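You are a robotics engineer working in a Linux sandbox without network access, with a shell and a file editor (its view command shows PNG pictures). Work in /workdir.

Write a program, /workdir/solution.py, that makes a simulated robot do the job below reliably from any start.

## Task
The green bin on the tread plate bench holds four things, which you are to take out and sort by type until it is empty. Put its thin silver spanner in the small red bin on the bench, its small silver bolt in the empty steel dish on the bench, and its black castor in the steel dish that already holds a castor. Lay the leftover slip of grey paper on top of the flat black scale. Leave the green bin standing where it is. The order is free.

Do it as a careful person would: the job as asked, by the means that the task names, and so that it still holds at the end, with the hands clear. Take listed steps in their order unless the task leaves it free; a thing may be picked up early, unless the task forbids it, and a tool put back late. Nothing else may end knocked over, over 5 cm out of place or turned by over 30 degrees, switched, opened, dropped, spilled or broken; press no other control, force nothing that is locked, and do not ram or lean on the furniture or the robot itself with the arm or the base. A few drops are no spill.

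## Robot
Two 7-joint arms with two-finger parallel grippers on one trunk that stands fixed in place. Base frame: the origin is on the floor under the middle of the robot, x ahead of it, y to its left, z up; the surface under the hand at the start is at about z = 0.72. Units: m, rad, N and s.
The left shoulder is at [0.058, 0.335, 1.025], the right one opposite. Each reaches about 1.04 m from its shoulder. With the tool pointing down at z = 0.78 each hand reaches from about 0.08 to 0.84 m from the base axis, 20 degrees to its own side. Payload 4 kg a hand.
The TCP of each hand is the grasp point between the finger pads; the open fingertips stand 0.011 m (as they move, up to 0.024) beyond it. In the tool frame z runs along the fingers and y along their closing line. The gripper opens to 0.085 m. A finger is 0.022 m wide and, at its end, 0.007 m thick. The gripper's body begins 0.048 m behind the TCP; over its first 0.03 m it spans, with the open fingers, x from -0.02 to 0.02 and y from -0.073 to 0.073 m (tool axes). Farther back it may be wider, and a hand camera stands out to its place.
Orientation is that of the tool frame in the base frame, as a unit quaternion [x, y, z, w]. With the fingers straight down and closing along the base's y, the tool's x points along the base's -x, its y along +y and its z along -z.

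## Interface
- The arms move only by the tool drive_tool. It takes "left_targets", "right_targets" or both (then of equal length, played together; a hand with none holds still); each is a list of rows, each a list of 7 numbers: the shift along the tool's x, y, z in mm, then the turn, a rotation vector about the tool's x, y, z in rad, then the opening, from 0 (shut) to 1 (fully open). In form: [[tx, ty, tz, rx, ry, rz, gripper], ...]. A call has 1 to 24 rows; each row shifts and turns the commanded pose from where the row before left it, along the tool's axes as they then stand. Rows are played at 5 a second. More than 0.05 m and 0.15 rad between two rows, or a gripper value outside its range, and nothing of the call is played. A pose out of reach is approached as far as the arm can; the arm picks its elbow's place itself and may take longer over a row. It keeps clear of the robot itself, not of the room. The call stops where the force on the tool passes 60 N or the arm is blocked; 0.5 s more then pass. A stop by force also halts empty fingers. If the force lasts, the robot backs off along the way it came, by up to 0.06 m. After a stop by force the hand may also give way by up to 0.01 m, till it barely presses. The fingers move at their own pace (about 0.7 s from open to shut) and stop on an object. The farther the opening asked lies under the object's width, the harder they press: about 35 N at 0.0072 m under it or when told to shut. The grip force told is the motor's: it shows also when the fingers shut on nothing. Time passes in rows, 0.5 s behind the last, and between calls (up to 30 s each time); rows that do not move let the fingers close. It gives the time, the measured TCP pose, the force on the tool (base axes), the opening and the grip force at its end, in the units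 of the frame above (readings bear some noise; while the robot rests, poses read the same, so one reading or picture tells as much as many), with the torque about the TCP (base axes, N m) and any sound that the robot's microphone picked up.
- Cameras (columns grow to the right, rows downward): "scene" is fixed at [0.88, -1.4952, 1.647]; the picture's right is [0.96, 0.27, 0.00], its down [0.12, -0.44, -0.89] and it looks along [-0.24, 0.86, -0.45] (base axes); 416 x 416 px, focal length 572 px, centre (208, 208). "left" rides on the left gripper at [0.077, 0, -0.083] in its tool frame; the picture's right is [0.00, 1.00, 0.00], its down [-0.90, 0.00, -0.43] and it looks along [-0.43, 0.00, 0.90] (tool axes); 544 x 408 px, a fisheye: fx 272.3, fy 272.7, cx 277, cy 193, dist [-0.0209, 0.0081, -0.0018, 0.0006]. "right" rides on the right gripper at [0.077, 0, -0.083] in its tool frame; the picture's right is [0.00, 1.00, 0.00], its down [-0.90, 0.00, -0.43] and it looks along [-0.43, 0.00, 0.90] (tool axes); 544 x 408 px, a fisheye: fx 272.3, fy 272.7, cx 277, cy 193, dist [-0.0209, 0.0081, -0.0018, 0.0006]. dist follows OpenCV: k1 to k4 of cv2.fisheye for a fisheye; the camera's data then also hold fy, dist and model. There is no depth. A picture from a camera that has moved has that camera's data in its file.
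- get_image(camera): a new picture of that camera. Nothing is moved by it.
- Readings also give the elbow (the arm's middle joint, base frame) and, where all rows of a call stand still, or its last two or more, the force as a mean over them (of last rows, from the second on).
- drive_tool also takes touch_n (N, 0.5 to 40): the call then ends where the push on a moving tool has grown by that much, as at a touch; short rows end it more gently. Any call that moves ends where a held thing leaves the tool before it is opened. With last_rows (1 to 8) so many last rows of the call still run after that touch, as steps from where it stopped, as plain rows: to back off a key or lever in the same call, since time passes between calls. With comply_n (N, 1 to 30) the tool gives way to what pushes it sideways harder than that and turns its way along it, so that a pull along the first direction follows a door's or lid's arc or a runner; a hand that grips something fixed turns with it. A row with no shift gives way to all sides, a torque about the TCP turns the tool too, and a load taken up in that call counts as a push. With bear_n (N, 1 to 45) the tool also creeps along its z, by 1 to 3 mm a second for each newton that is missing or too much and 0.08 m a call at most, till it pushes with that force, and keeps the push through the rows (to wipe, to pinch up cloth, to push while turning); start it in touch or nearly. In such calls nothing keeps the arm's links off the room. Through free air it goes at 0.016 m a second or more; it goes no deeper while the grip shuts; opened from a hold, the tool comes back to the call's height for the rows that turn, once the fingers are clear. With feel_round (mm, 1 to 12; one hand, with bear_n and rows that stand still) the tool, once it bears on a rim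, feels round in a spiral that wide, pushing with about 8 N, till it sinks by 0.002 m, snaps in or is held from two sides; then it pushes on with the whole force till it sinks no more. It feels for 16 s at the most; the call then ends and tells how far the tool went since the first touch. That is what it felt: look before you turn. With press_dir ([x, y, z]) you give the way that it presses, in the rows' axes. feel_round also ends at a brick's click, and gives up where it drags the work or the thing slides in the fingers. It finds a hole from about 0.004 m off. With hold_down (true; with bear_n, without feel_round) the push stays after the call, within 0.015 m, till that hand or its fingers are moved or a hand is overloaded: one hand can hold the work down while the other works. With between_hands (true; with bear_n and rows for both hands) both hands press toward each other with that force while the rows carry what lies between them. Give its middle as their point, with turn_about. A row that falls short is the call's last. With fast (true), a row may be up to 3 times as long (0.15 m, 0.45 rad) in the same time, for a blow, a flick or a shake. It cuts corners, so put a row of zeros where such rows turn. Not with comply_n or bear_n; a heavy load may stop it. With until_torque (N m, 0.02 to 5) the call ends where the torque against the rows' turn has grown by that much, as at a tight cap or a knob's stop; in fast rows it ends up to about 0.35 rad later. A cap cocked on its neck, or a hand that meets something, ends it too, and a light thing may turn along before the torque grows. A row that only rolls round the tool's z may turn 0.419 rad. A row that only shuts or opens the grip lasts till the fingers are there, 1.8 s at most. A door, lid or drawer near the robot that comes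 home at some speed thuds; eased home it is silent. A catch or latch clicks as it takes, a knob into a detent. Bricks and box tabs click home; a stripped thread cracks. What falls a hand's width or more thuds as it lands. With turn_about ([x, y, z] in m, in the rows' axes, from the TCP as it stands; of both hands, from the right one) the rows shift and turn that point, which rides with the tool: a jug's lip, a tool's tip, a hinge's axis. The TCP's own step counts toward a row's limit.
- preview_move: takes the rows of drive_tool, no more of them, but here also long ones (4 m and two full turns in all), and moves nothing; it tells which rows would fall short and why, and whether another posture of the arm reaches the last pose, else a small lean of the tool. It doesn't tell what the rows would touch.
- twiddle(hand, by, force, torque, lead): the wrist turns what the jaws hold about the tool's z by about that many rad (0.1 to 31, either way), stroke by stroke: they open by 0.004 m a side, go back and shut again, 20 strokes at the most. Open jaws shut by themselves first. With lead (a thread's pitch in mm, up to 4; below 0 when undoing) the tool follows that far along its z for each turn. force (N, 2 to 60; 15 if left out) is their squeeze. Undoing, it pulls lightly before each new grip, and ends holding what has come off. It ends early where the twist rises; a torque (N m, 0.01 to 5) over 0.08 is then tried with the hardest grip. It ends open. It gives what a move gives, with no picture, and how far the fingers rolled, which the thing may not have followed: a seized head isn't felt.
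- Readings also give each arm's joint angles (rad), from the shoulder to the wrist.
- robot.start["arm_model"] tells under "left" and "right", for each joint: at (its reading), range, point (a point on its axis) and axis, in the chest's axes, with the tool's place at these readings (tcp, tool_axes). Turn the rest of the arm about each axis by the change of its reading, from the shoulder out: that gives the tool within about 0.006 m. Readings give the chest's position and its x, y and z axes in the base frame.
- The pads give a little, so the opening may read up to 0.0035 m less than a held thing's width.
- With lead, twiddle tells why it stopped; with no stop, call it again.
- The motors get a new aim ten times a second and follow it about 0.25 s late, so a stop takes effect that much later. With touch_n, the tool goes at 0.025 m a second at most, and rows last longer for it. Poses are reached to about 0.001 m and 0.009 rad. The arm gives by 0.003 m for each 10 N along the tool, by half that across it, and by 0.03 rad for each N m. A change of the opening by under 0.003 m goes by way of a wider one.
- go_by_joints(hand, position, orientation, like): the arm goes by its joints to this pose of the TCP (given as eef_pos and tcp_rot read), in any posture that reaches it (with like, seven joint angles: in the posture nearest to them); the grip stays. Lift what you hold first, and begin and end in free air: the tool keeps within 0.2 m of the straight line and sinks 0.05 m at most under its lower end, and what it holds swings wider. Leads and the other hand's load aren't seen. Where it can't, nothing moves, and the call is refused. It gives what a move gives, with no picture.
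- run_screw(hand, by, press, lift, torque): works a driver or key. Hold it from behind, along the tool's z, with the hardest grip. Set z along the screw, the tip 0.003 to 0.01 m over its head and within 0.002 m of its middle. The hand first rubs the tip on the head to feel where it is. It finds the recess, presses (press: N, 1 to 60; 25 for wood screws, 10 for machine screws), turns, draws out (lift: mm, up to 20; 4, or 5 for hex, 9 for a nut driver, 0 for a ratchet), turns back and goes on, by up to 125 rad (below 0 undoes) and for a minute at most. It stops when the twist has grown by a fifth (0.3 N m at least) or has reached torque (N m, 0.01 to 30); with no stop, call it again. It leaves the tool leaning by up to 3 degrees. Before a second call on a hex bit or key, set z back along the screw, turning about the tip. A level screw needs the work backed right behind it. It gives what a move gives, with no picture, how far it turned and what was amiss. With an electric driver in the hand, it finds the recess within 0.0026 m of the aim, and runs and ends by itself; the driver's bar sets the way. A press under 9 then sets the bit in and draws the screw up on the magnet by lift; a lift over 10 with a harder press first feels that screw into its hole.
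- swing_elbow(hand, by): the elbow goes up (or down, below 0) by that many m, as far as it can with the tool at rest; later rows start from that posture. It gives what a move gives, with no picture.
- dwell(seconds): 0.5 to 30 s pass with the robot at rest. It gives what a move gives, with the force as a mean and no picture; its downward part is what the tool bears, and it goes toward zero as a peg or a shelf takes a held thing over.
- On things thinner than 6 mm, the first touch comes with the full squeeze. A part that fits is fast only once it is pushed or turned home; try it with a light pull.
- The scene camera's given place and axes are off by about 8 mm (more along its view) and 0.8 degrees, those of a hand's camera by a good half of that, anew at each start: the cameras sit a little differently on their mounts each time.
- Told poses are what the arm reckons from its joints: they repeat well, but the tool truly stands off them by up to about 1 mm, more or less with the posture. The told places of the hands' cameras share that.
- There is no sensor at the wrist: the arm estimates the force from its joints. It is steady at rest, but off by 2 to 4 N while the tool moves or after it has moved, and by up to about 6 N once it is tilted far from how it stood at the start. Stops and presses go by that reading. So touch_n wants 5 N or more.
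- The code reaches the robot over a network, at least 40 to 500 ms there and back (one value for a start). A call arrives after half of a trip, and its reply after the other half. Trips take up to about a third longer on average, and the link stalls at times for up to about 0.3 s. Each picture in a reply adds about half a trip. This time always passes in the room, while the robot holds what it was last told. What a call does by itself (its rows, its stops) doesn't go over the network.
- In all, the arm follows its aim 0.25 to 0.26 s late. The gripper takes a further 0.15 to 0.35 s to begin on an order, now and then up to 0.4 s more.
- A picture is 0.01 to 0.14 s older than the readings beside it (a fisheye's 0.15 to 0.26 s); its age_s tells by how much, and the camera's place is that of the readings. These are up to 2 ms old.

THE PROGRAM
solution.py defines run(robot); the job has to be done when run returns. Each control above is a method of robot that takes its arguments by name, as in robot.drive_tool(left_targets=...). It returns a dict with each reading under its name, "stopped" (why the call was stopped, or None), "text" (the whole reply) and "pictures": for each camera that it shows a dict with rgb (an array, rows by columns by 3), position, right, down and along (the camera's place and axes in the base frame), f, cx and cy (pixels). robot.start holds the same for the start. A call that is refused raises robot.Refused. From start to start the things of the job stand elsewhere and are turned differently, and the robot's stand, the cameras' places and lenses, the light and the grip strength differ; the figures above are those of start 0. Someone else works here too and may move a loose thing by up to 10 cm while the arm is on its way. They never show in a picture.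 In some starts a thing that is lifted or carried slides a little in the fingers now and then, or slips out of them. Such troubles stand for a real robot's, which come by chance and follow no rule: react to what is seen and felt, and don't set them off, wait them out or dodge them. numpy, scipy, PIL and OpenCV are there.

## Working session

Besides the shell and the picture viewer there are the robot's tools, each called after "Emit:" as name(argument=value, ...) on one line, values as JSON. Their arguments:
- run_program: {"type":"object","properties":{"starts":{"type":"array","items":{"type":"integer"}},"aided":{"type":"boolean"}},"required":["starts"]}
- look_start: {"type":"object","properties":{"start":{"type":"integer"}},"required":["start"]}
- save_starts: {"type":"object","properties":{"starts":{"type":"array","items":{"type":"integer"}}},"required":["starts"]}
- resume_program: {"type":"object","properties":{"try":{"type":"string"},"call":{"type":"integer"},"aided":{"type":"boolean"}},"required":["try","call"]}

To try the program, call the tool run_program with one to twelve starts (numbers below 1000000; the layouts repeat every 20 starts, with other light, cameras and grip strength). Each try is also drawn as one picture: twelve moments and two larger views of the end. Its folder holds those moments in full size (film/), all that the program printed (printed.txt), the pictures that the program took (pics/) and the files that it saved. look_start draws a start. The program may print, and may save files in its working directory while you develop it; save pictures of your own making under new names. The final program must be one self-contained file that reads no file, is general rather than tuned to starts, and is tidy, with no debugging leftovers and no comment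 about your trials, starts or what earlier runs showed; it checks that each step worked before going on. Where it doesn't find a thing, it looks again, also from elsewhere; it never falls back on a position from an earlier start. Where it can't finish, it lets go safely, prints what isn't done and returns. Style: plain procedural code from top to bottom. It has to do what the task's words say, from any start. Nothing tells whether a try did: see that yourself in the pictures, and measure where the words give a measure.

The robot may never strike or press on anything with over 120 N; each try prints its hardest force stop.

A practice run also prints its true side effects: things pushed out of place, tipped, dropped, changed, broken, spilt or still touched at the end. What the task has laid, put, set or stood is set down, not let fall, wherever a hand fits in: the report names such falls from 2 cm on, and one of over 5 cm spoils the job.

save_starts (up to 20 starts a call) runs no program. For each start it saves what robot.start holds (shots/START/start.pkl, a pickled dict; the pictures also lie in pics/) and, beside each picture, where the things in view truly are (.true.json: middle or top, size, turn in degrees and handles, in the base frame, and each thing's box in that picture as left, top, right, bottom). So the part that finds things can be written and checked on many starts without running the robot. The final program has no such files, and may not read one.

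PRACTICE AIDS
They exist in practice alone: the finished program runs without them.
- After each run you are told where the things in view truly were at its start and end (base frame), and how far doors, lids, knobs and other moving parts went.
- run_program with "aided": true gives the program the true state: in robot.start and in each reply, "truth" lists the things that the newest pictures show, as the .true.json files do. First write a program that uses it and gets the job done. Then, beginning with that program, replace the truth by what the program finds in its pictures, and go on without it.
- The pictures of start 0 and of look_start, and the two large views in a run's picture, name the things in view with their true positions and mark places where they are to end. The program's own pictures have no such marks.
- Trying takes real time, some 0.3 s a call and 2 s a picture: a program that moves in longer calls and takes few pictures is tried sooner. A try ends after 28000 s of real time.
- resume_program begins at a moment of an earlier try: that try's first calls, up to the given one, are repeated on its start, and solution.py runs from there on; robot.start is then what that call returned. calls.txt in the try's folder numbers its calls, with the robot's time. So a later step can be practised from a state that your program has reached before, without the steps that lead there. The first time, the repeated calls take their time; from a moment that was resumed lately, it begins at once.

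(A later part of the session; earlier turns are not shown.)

```bash
cd /workdir; ls; ls dev; cat dev/base.py
```

```text
dev
pics
runs
shots
solution.py
start0
base.py
cam.py
e1.py
e2.py
e3.py
e4.py
e5.py
e6.py
m_left_0.png
m_left_10.png
m_right_0.png
m_right_10.png
m_scene_0.png
m_scene_10.png
mont.py
s.png
sheet.py
summ.py
import numpy as np, time, pickle
from scipy.spatial.transform import Rotation as Rot
S={}
SH={'left':np.array([.058,.335]),'right':np.array([.058,-.335])}
def log(*a):
    with open('log.txt','a') as f: print(*a,file=f)
def pose(h):
    r=S['r']; return np.array(r[h+'_eef_pos']),Rot.from_quat(r[h+'_tcp_rot']).as_matrix()
def frame(yaw,tilt=(0,0)):
    return Rot.from_rotvec(np.radians([*tilt,0])).as_matrix()@Rot.from_euler('z',yaw,degrees=True).as_matrix()@np.diag([-1.,1,-1])
def az(h,p): return np.degrees(np.arctan2(*(np.array(p[:2])-SH[h])[::-1]))
def near(a,b): return a+360*np.round((b-a)/360)
def angles(h):
    p,R=pose(h); z=R[:,2]; ax=np.cross([0,0,-1],z); s=np.linalg.norm(ax)
    tilt=ax/max(s,1e-9)*np.arctan2(s,-z[2]); y=Rot.from_rotvec(-tilt).as_matrix()@R[:,1]
    yaw=np.degrees(np.arctan2(-y[0],y[1]))
    return near(yaw,az(h,p)+180+np.degrees(S['r'][h+'_joint angles'][6])*(-1 if h=='left' else 1)),np.degrees(tilt[:2])
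def rows(h,p,yaw,g,tilt=(0,0),step=0.04):
    p0,R0=pose(h); p=np.array(p,float); y0,t0=angles(h); yaw=near(yaw,az(h,p)+180); tilt=np.array(tilt,float)
    n=int(max(1,np.ceil(np.linalg.norm(p-p0)/step),np.ceil(np.hypot(yaw-y0,np.linalg.norm(tilt-t0))/7.5)))
    out=[]
    for i in range(1,n+1):
        R1=frame(y0+(yaw-y0)*i/n,t0+(tilt-t0)*i/n)
        out.append([*map(float,R0.T@(p-p0)/n*1000),*map(float,Rot.from_matrix(R0.T@R1).as_rotvec()),float(g)]); R0=R1
    return out
def extra(r):
    return [l[:150] for l in r['text'].split('\n') if not l.startswith(('clock','left_','right_','chest','left joints','right joints'))]
def brief(h,tag=''):
    r=S['r']; p,R=pose(h); y,t=angles(h)
    log(tag,'t=%.1f'%r['clock'],p,'yaw %.1f'%y,t.round(1),'F',r[h+'_ft_force'],'gap',r[h+'_finger_gap'],'gf',r[h+'_gripper_force'],[e.replace('the force on the tool changed by as much as was asked','TOUCH').split('; the commanded')[0] for e in extra(r)])
def drive(h,rw,**k):
    for i in range(0,len(rw),24):
        S['r']=S['robot'].drive_tool(**{h+'_targets':rw[i:i+24]},**k)
        if S['r']['stopped']: break
    return S['r']
def move(h,p,yaw,g,tilt=(0,0),step=0.04,quiet=False,**k):
    drive(h,rows(h,p,yaw,g,tilt,step),**k)
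    if not quiet or S['r']['stopped']: brief(h,'move %s'%np.round(p,4))
    return S['r']
def grip(h,g,**k):
    drive(h,[[0,0,0,0,0,0,g]],**k); brief(h,'grip'); return S['r']
def pic(c):
    r=S['robot'].get_image(camera=c); S['pic']=r; return r
def thing(name,r=None):
    return [t for t in (r or S['robot'].start)['truth'] if t['name']==name]
def init(robot):
    S['robot']=robot; S['r']=robot.start
def show(c,*names):
    r=pic(c)
    for n in names:
        for t in thing(n,r): log('    ',n,*[(k,t[k]) for k in ('centre','yaw','tilt','now','foot_top_z','top_z','lies_open') if k in t],[c[2] for c in t.get('corners',[])])
def tip(w): return (11+np.sqrt(57.15**2-(w*500-5)**2)-43.1)/1000

STARTS={(0.4486, 0.3061): 0, (0.4072, 0.2137): 1, (0.5031, 0.3746): 2, (0.4042, 0.2193): 3, (0.5205, 0.366): 4, (0.4898, 0.2346): 5, (0.4802, 0.2546): 6, (0.425, 0.1741): 7, (0.4503, 0.3042): 8, (0.4204, 0.1863): 9, (0.4278, 0.1683): 10, (0.4731, 0.2688): 11, (0.4953, 0.2254): 12, (0.44, 0.3196): 13, (0.444, 0.3136): 14, (0.4029, 0.2221): 15, (0.4945, 0.2256): 16, (0.4854, 0.2447): 17, (0.4575, 0.293): 18, (0.4644, 0.2822): 19}
def which(robot):
    p=robot.start['left_eef_pos']
    return STARTS[min(STARTS,key=lambda k:abs(k[0]-p[0])+abs(k[1]-p[1]))]
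```

```bash
cd /workdir; cat dev/e6.py; cat dev/cam.py; cat dev/summ.py; cat dev/sheet.py
```

```text
NAMES=('bare castor','bare castor wheel','bare castor fork','castor bolt','spanner','paper scrap','kitchen scale','small red spares bin','large green spares bin','steel parts dish','far brake castor','far brake castor wheel','far brake castor fork')
W={}; META=[]
def note(r):
    for t in r['truth']:
        n=t['name']
        if n not in NAMES: continue
        if n=='steel parts dish': n='dishL' if t['centre'][1]>0.1 else 'dishR'
        if n in W and np.linalg.norm(np.subtract(W[n]['centre'],t['centre']))>0.006 and not any(k in n for k in S.get('busy',())) and 'wheel' not in n and 'fork' not in n:
            log('MOVED',n,W[n]['centre'],W[n].get('yaw'),'->',t['centre'],t.get('yaw'),t.get('tilt'),'at',S['r']['clock'],S.get('tag'))
        W[n]=t
def look(h,tag):
    S['tag']=tag
    r=pic(h); note(r)
    META.append(dict(tag=tag,hand=h,pos=S['r'][h+'_eef_pos'],rot=S['r'][h+'_tcp_rot'],gap=S['r'][h+'_finger_gap'],truth={k:dict(v) for k,v in W.items()}))
    pickle.dump(META,open('meta.pkl','wb'))
def go(h,p,yaw,g,**k):
    r=drive(h,rows(h,p,yaw,g,k.pop('tilt',(0,0)),k.pop('step',0.04))+([[0,0,0,0,0,0,g]] if not k else []),**k)
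    e=[x for x in extra(r) if 'as much as was asked' not in x]
    if e: brief(h,'EVENT %s %s'%(S.get('tag'),np.round(p,3)))
    return r
def C(n): return np.array(W[n]['centre'])
def gap(h): return S['r'][h+'_finger_gap']
def best(h,p,yaw):
    return min((yaw,yaw+180),key=lambda y:abs(near(y,az(h,p)+180)-az(h,p)-180-20))
def binlook(h,tag,g=1):
    b=C('large green spares bin'); p,_=pose(h)
    go(h,[p[0],p[1],max(p[2],0.93)],angles(h)[0],g)
    go(h,[b[0]-0.03,b[1],0.92],180,g); look(h,tag)
def above(h,p,yaw,tag,g,z=0.91):
    f=frame(yaw)[:,0]
    go(h,[p[0]-f[0]*0.03,p[1]-f[1]*0.03,z],yaw,g); look(h,tag)
def castor():
    h='left'; binlook(h,'bin castor')
    for k in range(2):
        w=C('bare castor wheel'); a=W['bare castor wheel']['axis']; yaw=np.degrees(np.arctan2(a[1],a[0]))+270
        if W['bare castor']['tilt']>20: log('castor on its side',W['bare castor'],W['bare castor wheel']); above(h,w,180,'fallen castor',1); return
        go(h,[w[0],w[1],0.92],yaw,0.7); go(h,[w[0],w[1],0.83],yaw,0.7,step=0.02); look(h,'near castor')
        if np.linalg.norm(C('bare castor wheel')-w)>0.005: go(h,[w[0],w[1],0.92],yaw,0.7); binlook(h,'bin castor2'); continue
        break
    S['busy']=['bare castor']
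    go(h,[w[0],w[1],w[2]+0.018],yaw,0.7,step=0.02,touch_n=10); grip(h,0)
    go(h,[w[0],w[1],0.95],yaw,0,step=0.03); look(h,'held castor'); brief(h,'held')
    d=C('dishL'); go(h,[d[0]-0.06,d[1]-0.05,0.95],yaw,0); go(h,[d[0]-0.08,d[1]-0.05,0.88],270,0); look(h,'carry castor'); brief(h,'carried')
    if gap(h)<0.01: log('LOST',W['bare castor']); above(h,C('bare castor'),180,'fallen castor',1,0.95); return
    d=C('dishL'); t=d[:2]+[-0.029,-0.014]
    go(h,[*t,0.86],270,0); go(h,[*t,0.785],270,0,step=0.005,touch_n=5); brief(h,'set'); grip(h,0.48)
    go(h,[*t,0.86],270,0.48,step=0.02); look(h,'placed castor'); S['busy']=[]
    log('castor',W['bare castor'],C('dishL'))
    go(h,[0.65,d[1],0.95],200,1)
def resident():
    h='left'; d=C('dishL'); go(h,[0.62,d[1],0.95],90,1)
    go(h,[d[0]-0.08,d[1]+0.04,0.88],90,1); look(h,'dishL a')
    go(h,[d[0]-0.08,d[1]-0.04,0.88],270,1); look(h,'dishL b')
    w=C('far brake castor wheel'); a=W['far brake castor wheel']['axis']; yaw=np.degrees(np.arctan2(a[1],a[0]))+270
    tl=(0,0)
    go(h,[w[0],w[1],0.84],yaw,0.7); look(h,'near resident'); w=C('far brake castor wheel')
    S['busy']=['far brake']
    go(h,[w[0],w[1],w[2]+0.018],yaw,0.7,step=0.02,touch_n=10); grip(h,0); q,_=pose(h); look(h,'resident held')
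    go(h,q+[0,0,0.002],yaw,0); go(h,q+[0.029,0,0.002],yaw,0,step=0.01); brief(h,'shifted'); go(h,q+[0.029,0,0],yaw,0); grip(h,0.6)
    go(h,q+[0.02,0,0.06],yaw,0.6,step=0.02); look(h,'resident moved'); S['busy']=[]
    log('resident',W['far brake castor'],W['far brake castor fork']['now'])
    go(h,[0.65,d[1],0.95],200,1)
def paper():
    h='left'; binlook(h,'bin paper'); g0=0.2
    for k in range(3):
        p=C('paper scrap'); c=np.array(W['paper scrap']['own_corners']); u=c[0]-c[1]; yaw=best(h,p,np.degrees(np.arctan2(u[1],u[0]))+90)
        off=u/np.linalg.norm(u)*-0.03*(S['s']%2)
        go(h,[*(p+off)[:2],0.92],yaw,g0); go(h,[*(p+off)[:2],0.80],yaw,g0,step=0.02,touch_n=10); look(h,'near paper')
        if np.linalg.norm(C('paper scrap')-p)>0.005: go(h,[p[0],p[1],0.92],yaw,g0); binlook(h,'bin paper2'); continue
        S['busy']=['paper']
        go(h,[*(p+off)[:2],0.72],yaw,g0,step=0.004,touch_n=6)
        drive(h,[[0,0,0,0,0,0,g0]]*2+[[0,0,0,0,0,0,g] for g in np.linspace(g0,0,5)[1:]]+[[0,0,0,0,0,0,0]]*2,bear_n=8)
        go(h,[*(p+off)[:2],0.94],yaw,0,step=0.03); look(h,'held paper'); brief(h,'held')
        sc=C('kitchen scale'); go(h,[sc[0],sc[1]-0.1,0.94],yaw,0); look(h,'carry paper'); brief(h,'carried')
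        if gap(h)<0.0007: log('LOST',W['paper scrap']); above(h,C('paper scrap'),180,'fallen paper',1,0.95); S['busy']=[]; continue
        sc=C('kitchen scale')+off
        go(h,[sc[0],sc[1],0.9],yaw,0); go(h,[sc[0],sc[1],0.765],yaw,0,step=0.015); drive(h,[[0,0,0,0,0,0,g] for g in (0.1,0.2,0.3,0.4)])
        go(h,[sc[0],sc[1],0.82],yaw,0.4,step=0.02); above(h,sc,180,'placed paper',1); S['busy']=[]
        t=W['paper scrap']; log('paper',t['centre'],t['top_z'],t['lies_open'],C('kitchen scale')); break
    go(h,[0.5,0.45,1.0],180,1)
def bolt():
    h='right'; binlook(h,'bin bolt')
    for k in range(3):
        p=C('castor bolt'); yaw=near(W['castor bolt']['yaw'],270)
        if abs(yaw-270)>90: yaw-=180
        go(h,[*p[:2],0.92],yaw,0.35); go(h,[*p[:2],0.80],yaw,0.35,step=0.02,touch_n=10); look(h,'near bolt')
        if np.linalg.norm(C('castor bolt')-p)>0.005: go(h,[p[0],p[1],0.92],yaw,0.35); binlook(h,'bin bolt2'); continue
        S['busy']=['bolt']
        go(h,[*p[:2],0.73],yaw,0.35,step=0.004,touch_n=5); q,_=pose(h); go(h,q+[0,0,0.001],yaw,0.35); grip(h,0)
        go(h,[*p[:2],0.89],yaw,0,step=0.03); look(h,'held bolt'); brief(h,'held')
        d=C('dishR'); go(h,[*d[:2],0.89],yaw,0); look(h,'carry bolt'); brief(h,'carried')
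        if gap(h)<0.003: log('LOST',W['castor bolt']); above(h,C('castor bolt'),180,'fallen bolt',1); S['busy']=[]; continue
        d=C('dishR'); go(h,[*d[:2],0.775],yaw,0,step=0.02); go(h,[*d[:2],0.74],yaw,0,step=0.004,touch_n=5); grip(h,0.3)
        go(h,[*d[:2],0.89],yaw,0.3,step=0.02); look(h,'placed bolt'); S['busy']=[]; log('bolt',C('castor bolt'),C('dishR')); break
def spanner():
    h='right'; binlook(h,'bin spanner')
    for k in range(3):
        p=C('spanner'); yaw=near(W['spanner']['yaw'],270); b=C('large green spares bin')
        if abs(yaw-270)>90: yaw-=180
        o=frame(yaw)[:,1]; q=p+o*np.clip((b-p)@o,-0.029,0.029)*(abs(p[1]-b[1])<0.15)
        go(h,[*q[:2],0.92],yaw,1); go(h,[*q[:2],0.80],yaw,1,step=0.02,touch_n=10); look(h,'near spanner')
        if np.linalg.norm(C('spanner')-p)>0.005: go(h,[q[0],q[1],0.92],yaw,1); binlook(h,'bin spanner2'); continue
        S['busy']=['spanner']
        go(h,[*q[:2],0.72],yaw,1,step=0.004,touch_n=5); ws=np.linspace(0.085,0.02,12)
        drive(h,[[0,0,-1.0,0,0,0,1]]+[[0,0,-1000*(tip(b_)-tip(a_)),0,0,0,b_/0.085] for a_,b_ in zip(ws,ws[1:])]); grip(h,0)
        go(h,[*q[:2],0.93],yaw,0,step=0.03); look(h,'held spanner'); brief(h,'held')
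        e=C('small red spares bin'); yaw=best(h,e,W['small red spares bin']['yaw']+90)
        go(h,[*e[:2],0.93],yaw,0); look(h,'carry spanner'); brief(h,'carried')
        if gap(h)<0.003: log('LOST',W['spanner']); above(h,C('spanner'),180,'fallen spanner',1); S['busy']=[]; continue
        e=C('small red spares bin'); yaw=best(h,e,W['small red spares bin']['yaw']+90)
        go(h,[*e[:2],0.88],yaw,0); go(h,[*e[:2],0.74],yaw,0,step=0.005,touch_n=5); q,_=pose(h); go(h,q+[0,0,0.003],yaw,0); grip(h,0.23)
        go(h,[*e[:2],0.93],yaw,0.23,step=0.02); above(h,e,yaw,'placed spanner',1); S['busy']=[]; log('spanner',C('spanner'),C('small red spares bin')); break
def run(robot):
    init(robot); S['s']=which(robot); note(robot.start)
    for h,sg in (('left',1),('right',-1)):
        try: S['r']=robot.go_by_joints(hand=h,position=[0.5,0.3*sg+0.077,1.0],orientation=list(Rot.from_matrix(frame(90)).as_quat()),like=[0,0.3,-0.3,1.5,0,1.4,1.4*sg])
        except robot.Refused as e: log('refused',h,e)
        log(h,S['r'][h+'_joint angles'])
        for x,y,yaw in ((0.5,0.3*sg+0.077,90),(0.423,0.3*sg,180),(0.5,0.3*sg-0.077,270),(0.58,0.3*sg-0.05*sg,180)):
            go(h,[x,y,1.0],yaw,1); look(h,'survey')
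        go(h,[0.45,0.42*sg,1.0],180,1)
    resident(); castor(); paper(); bolt(); spanner()
    binlook('right','bin end'); go('right',[0.45,-0.3,1.0],180,1); look('right','end'); look('left','end')
import numpy as np, cv2, json
def load(f):
    c=json.load(open(f[:-4]+'.json')); c={k:(np.array(v) if isinstance(v,list) else v) for k,v in c.items()}
    c['rgb']=cv2.imread(f)[...,::-1].copy(); return c
def project(c,P):
    d=np.asarray(P,float)-c['position']; x,y,z=d@c['right'],d@c['down'],d@c['along']
    if 'dist' not in c: return np.stack([c['cx']+c['f']*x/z,c['cy']+c['f']*y/z],-1)
    r=np.hypot(x,y)+1e-12; t=np.arctan2(r,z); k=c['dist']; t2=t*t
    td=t*(1+t2*(k[0]+t2*(k[1]+t2*(k[2]+t2*k[3]))))
    return np.stack([c['cx']+c['f']*td*x/r,c['cy']+c['fy']*td*y/r],-1)
def rect(c,o,u,v,w,h,res):
    a,b=np.meshgrid(np.arange(w)*res,np.arange(h)*res)
    P=np.array(o)+a[...,None]*np.array(u)+b[...,None]*np.array(v)
    m=project(c,P).astype(np.float32)
    return cv2.remap(c['rgb'],m[...,0],m[...,1],cv2.INTER_CUBIC)
import json,pickle,glob,sys
import numpy as np
def truth(s):
    out=[]
    for c in ('left','right','scene'):
        for t in json.load(open(f'shots/{s}/pics/000_{c}.true.json'))['things']:
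            if not any(o['name']==t['name'] and o['centre']==t['centre'] for o in out): out.append(t)
    return out
if __name__=='__main__':
  for s in range(20):
    d=pickle.load(open(f'shots/{s}/start.pkl','rb'))
    print('==',s,d['left_eef_pos'],d['right_eef_pos'],d['left_tcp_rot'],d['right_tcp_rot'],d['chest position'],d['pictures']['scene']['position'],d['pictures']['left']['f'],d['pictures']['left']['cx'],d['pictures']['left']['cy'])
    for t in sorted(truth(s),key=lambda t:t['name']):
        if 'bag' in t['name'] or 'fork' in t['name'] or 'tare' in t['name']: continue
        print('   ',t['name'],t['centre'],t.get('size',''),t.get('yaw',''),t.get('tilt',''),t.get('foot_top_z',''),t.get('corners',''),t.get('axis',''))
import cv2,sys,numpy as np
out=sys.argv[1]; cols=int(sys.argv[2]); sc=float(sys.argv[3]); fs=sys.argv[4:]
ims=[]
for f in fs:
    im=cv2.imread(f); h,w=im.shape[:2]; k=min(544/w,408/h); im=cv2.resize(im,None,fx=k,fy=k,interpolation=cv2.INTER_AREA)
    c=np.zeros((408,544,3),np.uint8); c[:im.shape[0],:im.shape[1]]=im[:408,:544]
    c=cv2.resize(c,None,fx=sc,fy=sc,interpolation=cv2.INTER_CUBIC if sc>1 else cv2.INTER_AREA)
    cv2.putText(c,f.split('/')[-1][:-4],(3,15),0,0.5,(0,255,255),1); ims.append(c)
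while len(ims)%cols: ims.append(ims[0]*0)
cv2.imwrite(out,np.vstack([np.hstack(ims[i:i+cols]) for i in range(0,len(ims),cols)]))
```

```bash
cd /workdir/runs; for s in 1 2 3 4 5 6 7 9 10 11 17 19; do echo "== $s"; grep -E 'MOVED|EVENT|LOST|refused|on its side' 007_start$s/log.txt | cut -c1-330; done
```

```text
== 1
EVENT dishL b [0.797 0.306 0.84 ] t=63.4 [0.7835 0.3022 0.8456] yaw 259.2 [-0.2 -0.1] F [-1.0, -0.9, 0.2] gap 0.0592 gf 0.1 ['left hand out of reach, approached as far as the arm can: row 3 (row 3: joint 4 at its end (1 is at the shoulder); short by 0.015 m and 0.035 rad)']
EVENT near resident [0.797 0.306 0.793] t=67.0 [0.7927 0.3053 0.8019] yaw 257.7 [ 0.3 -0.5] F [0.8, -2.4, 0.7] gap 0.0592 gf 0.1 ['left hand out of reach, approached as far as the arm can: row 3 (row 3: joint 4 at its end (1 is at the shoulder); short by 0.01 m and 0.017 rad)']
EVENT resident held [0.822 0.305 0.804] t=71.2 [0.791  0.3055 0.803 ] yaw 257.2 [-0.  -0.3] F [1.5, -2.4, -0.5] gap 0.0295 gf 25.7 ['left hand out of reach, approached as far as the arm can: row 1 (row 1: joint 4 at its end (1 is at the shoulder); short by 0.009 m and 0.0 rad)']
EVENT resident held [0.822 0.305 0.802] t=72.8 [0.7924 0.3056 0.803 ] yaw 257.2 [-0.1 -0.6] F [1.0, -2.4, -0.9] gap 0.0295 gf 25.0 ['left hand out of reach, approached as far as the arm can: row 1 (row 1: joint 4 at its end (1 is at the shoulder); short by 0.029 m and 0.017 rad)']
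EVENT resident held [0.813 0.305 0.862] t=75.6 [0.7935 0.3053 0.8106] yaw 257.2 [-0.  -0.9] F [0.4, -0.7, 1.3] gap 0.0508 gf 0.1 ['left hand out of reach, approached as far as the arm can: row 1 (row 1: joint 4 at its end (1 is at the shoulder); short by 0.009 m and 0.0 rad)']
EVENT near spanner [0.571 0.025 0.93 ] t=211.6 [0.5708 0.0255 0.9301] yaw 270.2 [ 0.1 -0.1] F [1.3, -0.7, 1.1] gap 0.0 gf 21.0 ['stopped in row 8 (right hand): the held thing left the tool']
LOST {'name': 'spanner', 'centre': [0.575, 0.024, 0.728], 'size': [0.174, 0.03, 0.009], 'yaw': -89.0, 'tilt': 1, 'foot_top_z': [0.722, 0.733], 'handles': [[0.575, 0.023, 0.728]]}
== 2
EVENT dishL b [0.797 0.356 0.84 ] t=66.4 [0.7835 0.3522 0.8453] yaw 259.3 [ 0.2 -0. ] F [1.4, 2.3, 1.2] gap 0.0592 gf 0.0 ['left hand out of reach, approached as far as the arm can: row 3 (row 3: joint 4 at its end (1 is at the shoulder); short by 0.015 m and 0.035 rad)']
EVENT near resident [0.797 0.356 0.793] t=69.5 [0.7923 0.3544 0.802 ] yaw 257.8 [-0.1 -0.6] F [0.6, 1.3, 0.9] gap 0.0592 gf 0.1 ['left hand out of reach, approached as far as the arm can: row 3 (row 3: joint 4 at its end (1 is at the shoulder); short by 0.01 m and 0.017 rad)']
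EVENT resident held [0.821 0.355 0.805] t=73.4 [0.7907 0.355  0.8035] yaw 257.3 [-0.2 -0.3] F [1.6, 1.5, -1.4] gap 0.0295 gf 27.7 ['left hand out of reach, approached as far as the arm can: row 1 (row 1: joint 4 at its end (1 is at the shoulder); short by 0.009 m and 0.0 rad)']
EVENT resident held [0.821 0.355 0.803] t=74.7 [0.7918 0.3555 0.8029] yaw 257.3 [-0.2 -0.3] F [1.3, 1.3, -1.5] gap 0.0295 gf 27.2 ['left hand out of reach, approached as far as the arm can: row 1 (row 1: joint 4 at its end (1 is at the shoulder); short by 0.029 m and 0.017 rad)']
EVENT resident held [0.812 0.355 0.863] t=77.1 [0.7931 0.3548 0.8104] yaw 257.3 [-0.1 -0.8] F [1.4, 1.3, -0.1] gap 0.0508 gf 0.1 ['left hand out of reach, approached as far as the arm can: row 1 (row 1: joint 4 at its end (1 is at the shoulder); short by 0.009 m and 0.0 rad)']
== 3
== 4
== 5
== 6
EVENT dishL b [0.797 0.356 0.84 ] t=64.9 [0.7844 0.3521 0.8462] yaw 259.1 [-0.  -0.3] F [-1.7, 0.8, 0.9] gap 0.0592 gf 0.0 ['left hand out of reach, approached as far as the arm can: row 3 (row 3: joint 4 at its end (1 is at the shoulder); short by 0.015 m and 0.035 rad)']
EVENT near resident [0.797 0.356 0.793] t=68.8 [0.7929 0.3539 0.8015] yaw 257.7 [-0.1 -0.6] F [-1.3, 0.4, -0.3] gap 0.0592 gf 0.0 ['left hand out of reach, approached as far as the arm can: row 3 (row 3: joint 4 at its end (1 is at the shoulder); short by 0.01 m and 0.017 rad)']
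EVENT resident held [0.822 0.354 0.804] t=74.0 [0.7915 0.3547 0.8018] yaw 257.7 [-0.2 -0.5] F [-0.3, 1.2, -0.5] gap 0.0296 gf 36.4 ['left hand out of reach, approached as far as the arm can: row 1 (row 1: joint 4 at its end (1 is at the shoulder); short by 0.008 m and 0.0 rad)']
EVENT resident held [0.822 0.354 0.802] t=75.6 [0.7921 0.3548 0.8017] yaw 257.7 [-0.2 -0.5] F [-1.0, 1.1, -0.2] gap 0.0296 gf 36.5 ['left hand out of reach, approached as far as the arm can: row 1 (row 1: joint 4 at its end (1 is at the shoulder); short by 0.03 m and 0.017 rad)']
EVENT resident held [0.813 0.354 0.862] t=79.1 [0.7925 0.355  0.8095] yaw 257.7 [-0.2 -0.7] F [0.1, 1.8, -1.6] gap 0.0508 gf 0.1 ['left hand out of reach, approached as far as the arm can: row 1 (row 1: joint 4 at its end (1 is at the shoulder); short by 0.009 m and 0.0 rad)']
MOVED far brake castor [0.796, 0.371, 0.736] -92.0 -> [0.806, 0.372, 0.736] -92.0 0 at 111.2 placed castor
== 7
EVENT dishL b [0.797 0.256 0.84 ] t=56.5 [0.7801 0.2509 0.8489] yaw 260.1 [-0.  -0.3] F [-1.3, 0.1, 0.3] gap 0.0592 gf 0.0 ['left hand out of reach, approached as far as the arm can: row 3 (row 3: joint 4 at its end (1 is at the shoulder); short by 0.02 m and 0.052 rad)']
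EVENT near resident [0.797 0.256 0.793] t=59.0 [0.7863 0.2534 0.8202] yaw 258.6 [ 0.2 -0.6] F [-1.4, -0.9, 2.5] gap 0.0592 gf 0.0 ['left hand out of reach, approached as far as the arm can: row 2 (row 2: joint 4 at its end (1 is at the shoulder); short by 0.01 m and 0.017 rad)']
EVENT resident held [0.816 0.253 0.823] t=62.7 [0.7846 0.2538 0.8214] yaw 257.7 [-0.2 -0.1] F [-1.3, -0.8, 0.0] gap 0.0205 gf 22.7 ['left hand out of reach, approached as far as the arm can: row 1 (row 1: joint 4 at its end (1 is at the shoulder); short by 0.009 m and 0.0 rad)']
EVENT resident held [0.816 0.253 0.821] t=64.7 [0.7858 0.2538 0.8216] yaw 257.2 [-0.1 -0.4] F [-1.5, -0.7, -0.2] gap 0.0205 gf 23.2 ['left hand out of reach, approached as far as the arm can: row 1 (row 1: joint 4 at its end (1 is at the shoulder); short by 0.03 m and 0.017 rad)']
EVENT resident held [0.806 0.253 0.881] t=67.9 [0.7873 0.2535 0.8284] yaw 257.2 [-0.1 -1. ] F [0.1, -0.9, 1.9] gap 0.0512 gf 0.1 ['left hand out of reach, approached as far as the arm can: row 1 (row 1: joint 4 at its end (1 is at the shoulder); short by 0.009 m and 0.0 rad)']
== 9
LOST {'name': 'paper scrap', 'centre': [0.509, 0.145, 0.725], 'corners': [[0.575, 0.172, 0.724], [0.514, 0.216, 0.724], [0.444, 0.118, 0.725], [0.505, 0.074, 0.724]], 'top_z': 0.726, 'own_corners': [[0.514, 0.216, 0.724], [0.444, 0.118, 0.725], [0.505, 0.074, 0.724], [0.575, 0.172, 0.724]], 'lies_open': 1.0}
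EVENT near spanner [0.521 0.025 0.93 ] t=225.9 [0.5211 0.0249 0.9197] yaw 270.2 [ 0.3 -0.2] F [-0.2, -1.5, 0.2] gap 0.0 gf 30.1 ['stopped in row 8 (right hand): the held thing left the tool']
LOST {'name': 'spanner', 'centre': [0.521, 0.023, 0.728], 'size': [0.174, 0.03, 0.009], 'yaw': -89.0, 'tilt': 1, 'foot_top_z': [0.722, 0.733], 'handles': [[0.52, 0.022, 0.728]]}
EVENT near spanner [0.506 0.023 0.93 ] t=255.9 [0.5065 0.024  0.8902] yaw 270.9 [ 0.3 -0.2] F [1.5, -1.8, 1.2] gap 0.0 gf 28.6 ['stopped in row 7 (right hand): the held thing left the tool']
LOST {'name': 'spanner', 'centre': [0.51, 0.023, 0.728], 'size': [0.174, 0.03, 0.009], 'yaw': -89.0, 'tilt': 1, 'foot_top_z': [0.722, 0.733], 'handles': [[0.509, 0.022, 0.728]]}
EVENT near spanner [0.506 0.023 0.93 ] t=285.3 [0.5057 0.0231 0.9299] yaw 271.2 [ 0.  -0.3] F [1.2, -0.2, -2.4] gap 0.0 gf 27.5 ['heard: thud']
EVENT held spanner [ 0.478 -0.425  0.93 ] t=286.4 [0.5063 0.0222 0.9296] yaw 270.6 [-0.2 -0.3] F [0.5, -0.9, 0.2] gap 0.0 gf 27.6 ['stopped in row 1 (right hand): the held thing left the tool']
LOST {'name': 'spanner', 'centre': [0.506, 0.021, 0.728], 'size': [0.174, 0.03, 0.009], 'yaw': -88.0, 'tilt': 1, 'foot_top_z': [0.722, 0.733], 'handles': [[0.506, 0.02, 0.728]]}
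== 10
== 11
EVENT dishL b [0.797 0.306 0.84 ] t=61.5 [0.7836 0.302  0.8458] yaw 259.6 [-0.3 -0.2] F [1.2, 1.3, -0.2] gap 0.0592 gf 0.0 ['left hand out of reach, approached as far as the arm can: row 3 (row 3: joint 4 at its end (1 is at the shoulder); short by 0.015 m and 0.035 rad)']
EVENT near resident [0.797 0.306 0.793] t=64.8 [0.7914 0.3049 0.8005] yaw 257.7 [ 0.4 -0.3] F [2.6, -0.1, -1.9] gap 0.0592 gf 0.0 ['left hand out of reach, approached as far as the arm can: row 3 (row 3: joint 4 at its end (1 is at the shoulder); short by 0.01 m and 0.017 rad)']
EVENT resident held [0.821 0.305 0.803] t=68.9 [0.7902 0.3054 0.8021] yaw 257.1 [-0.1 -0.1] F [0.3, 2.1, -2.0] gap 0.0296 gf 22.4 ['left hand out of reach, approached as far as the arm can: row 1 (row 1: joint 4 at its end (1 is at the shoulder); short by 0.008 m and 0.0 rad)']
EVENT resident held [0.821 0.305 0.801] t=71.1 [0.7915 0.3049 0.8016] yaw 257.1 [-0.1 -0.4] F [0.6, 0.0, -3.1] gap 0.0296 gf 22.4 ['left hand out of reach, approached as far as the arm can: row 1 (row 1: joint 4 at its end (1 is at the shoulder); short by 0.029 m and 0.0 rad)']
EVENT resident held [0.812 0.305 0.861] t=74.3 [0.7924 0.3047 0.8093] yaw 257.1 [-0.2 -0.7] F [2.1, 0.0, -2.3] gap 0.0513 gf 0.0 ['left hand out of reach, approached as far as the arm can: row 1 (row 1: joint 4 at its end (1 is at the shoulder); short by 0.009 m and 0.0 rad)']
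MOVED far brake castor [0.797, 0.321, 0.736] -89.0 -> [0.803, 0.319, 0.736] -92.0 0 at 101.7 placed castor
== 17
EVENT held spanner [ 0.454 -0.406  0.93 ] t=220.8 [ 0.4596 -0.2341  0.9299] yaw 228.9 [ 0.1 -0.5] F [-0.3, 0.1, 1.3] gap 0.0 gf 29.9 ['stopped in row 8 (right hand): the held thing left the tool']
LOST {'name': 'spanner', 'centre': [0.481, -0.006, 0.762], 'size': [0.174, 0.03, 0.009], 'yaw': -107.0, 'tilt': 24, 'foot_top_z': [0.722, 0.802], 'handles': [[0.48, -0.006, 0.762]]}
EVENT near spanner [0.453 0.002 0.93 ] t=246.1 [0.4522 0.0023 0.9307] yaw 253.0 [ 0.1 -0.1] F [0.1, -0.5, -0.1] gap 0.0 gf 31.1 ['heard: thud', 'stopped in row 8 (right hand): the held thing left the tool']
LOST {'name': 'spanner', 'centre': [0.457, 0.011, 0.728], 'size': [0.174, 0.03, 0.009], 'yaw': -107.0, 'tilt': 1, 'foot_top_z': [0.722, 0.733], 'handles': [[0.457, 0.01, 0.728]]}
EVENT near spanner [0.439 0.017 0.93 ] t=274.9 [0.439  0.0168 0.9252] yaw 253.2 [ 0.2 -0.3] F [1.8, 0.1, 2.0] gap 0.0 gf 31.0 ['stopped in row 8 (right hand): the held thing left the tool']
LOST {'name': 'spanner', 'centre': [0.442, 0.015, 0.728], 'size': [0.174, 0.03, 0.009], 'yaw': -106.0, 'tilt': 1, 'foot_top_z': [0.722, 0.733], 'handles': [[0.441, 0.015, 0.728]]}
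== 19
```

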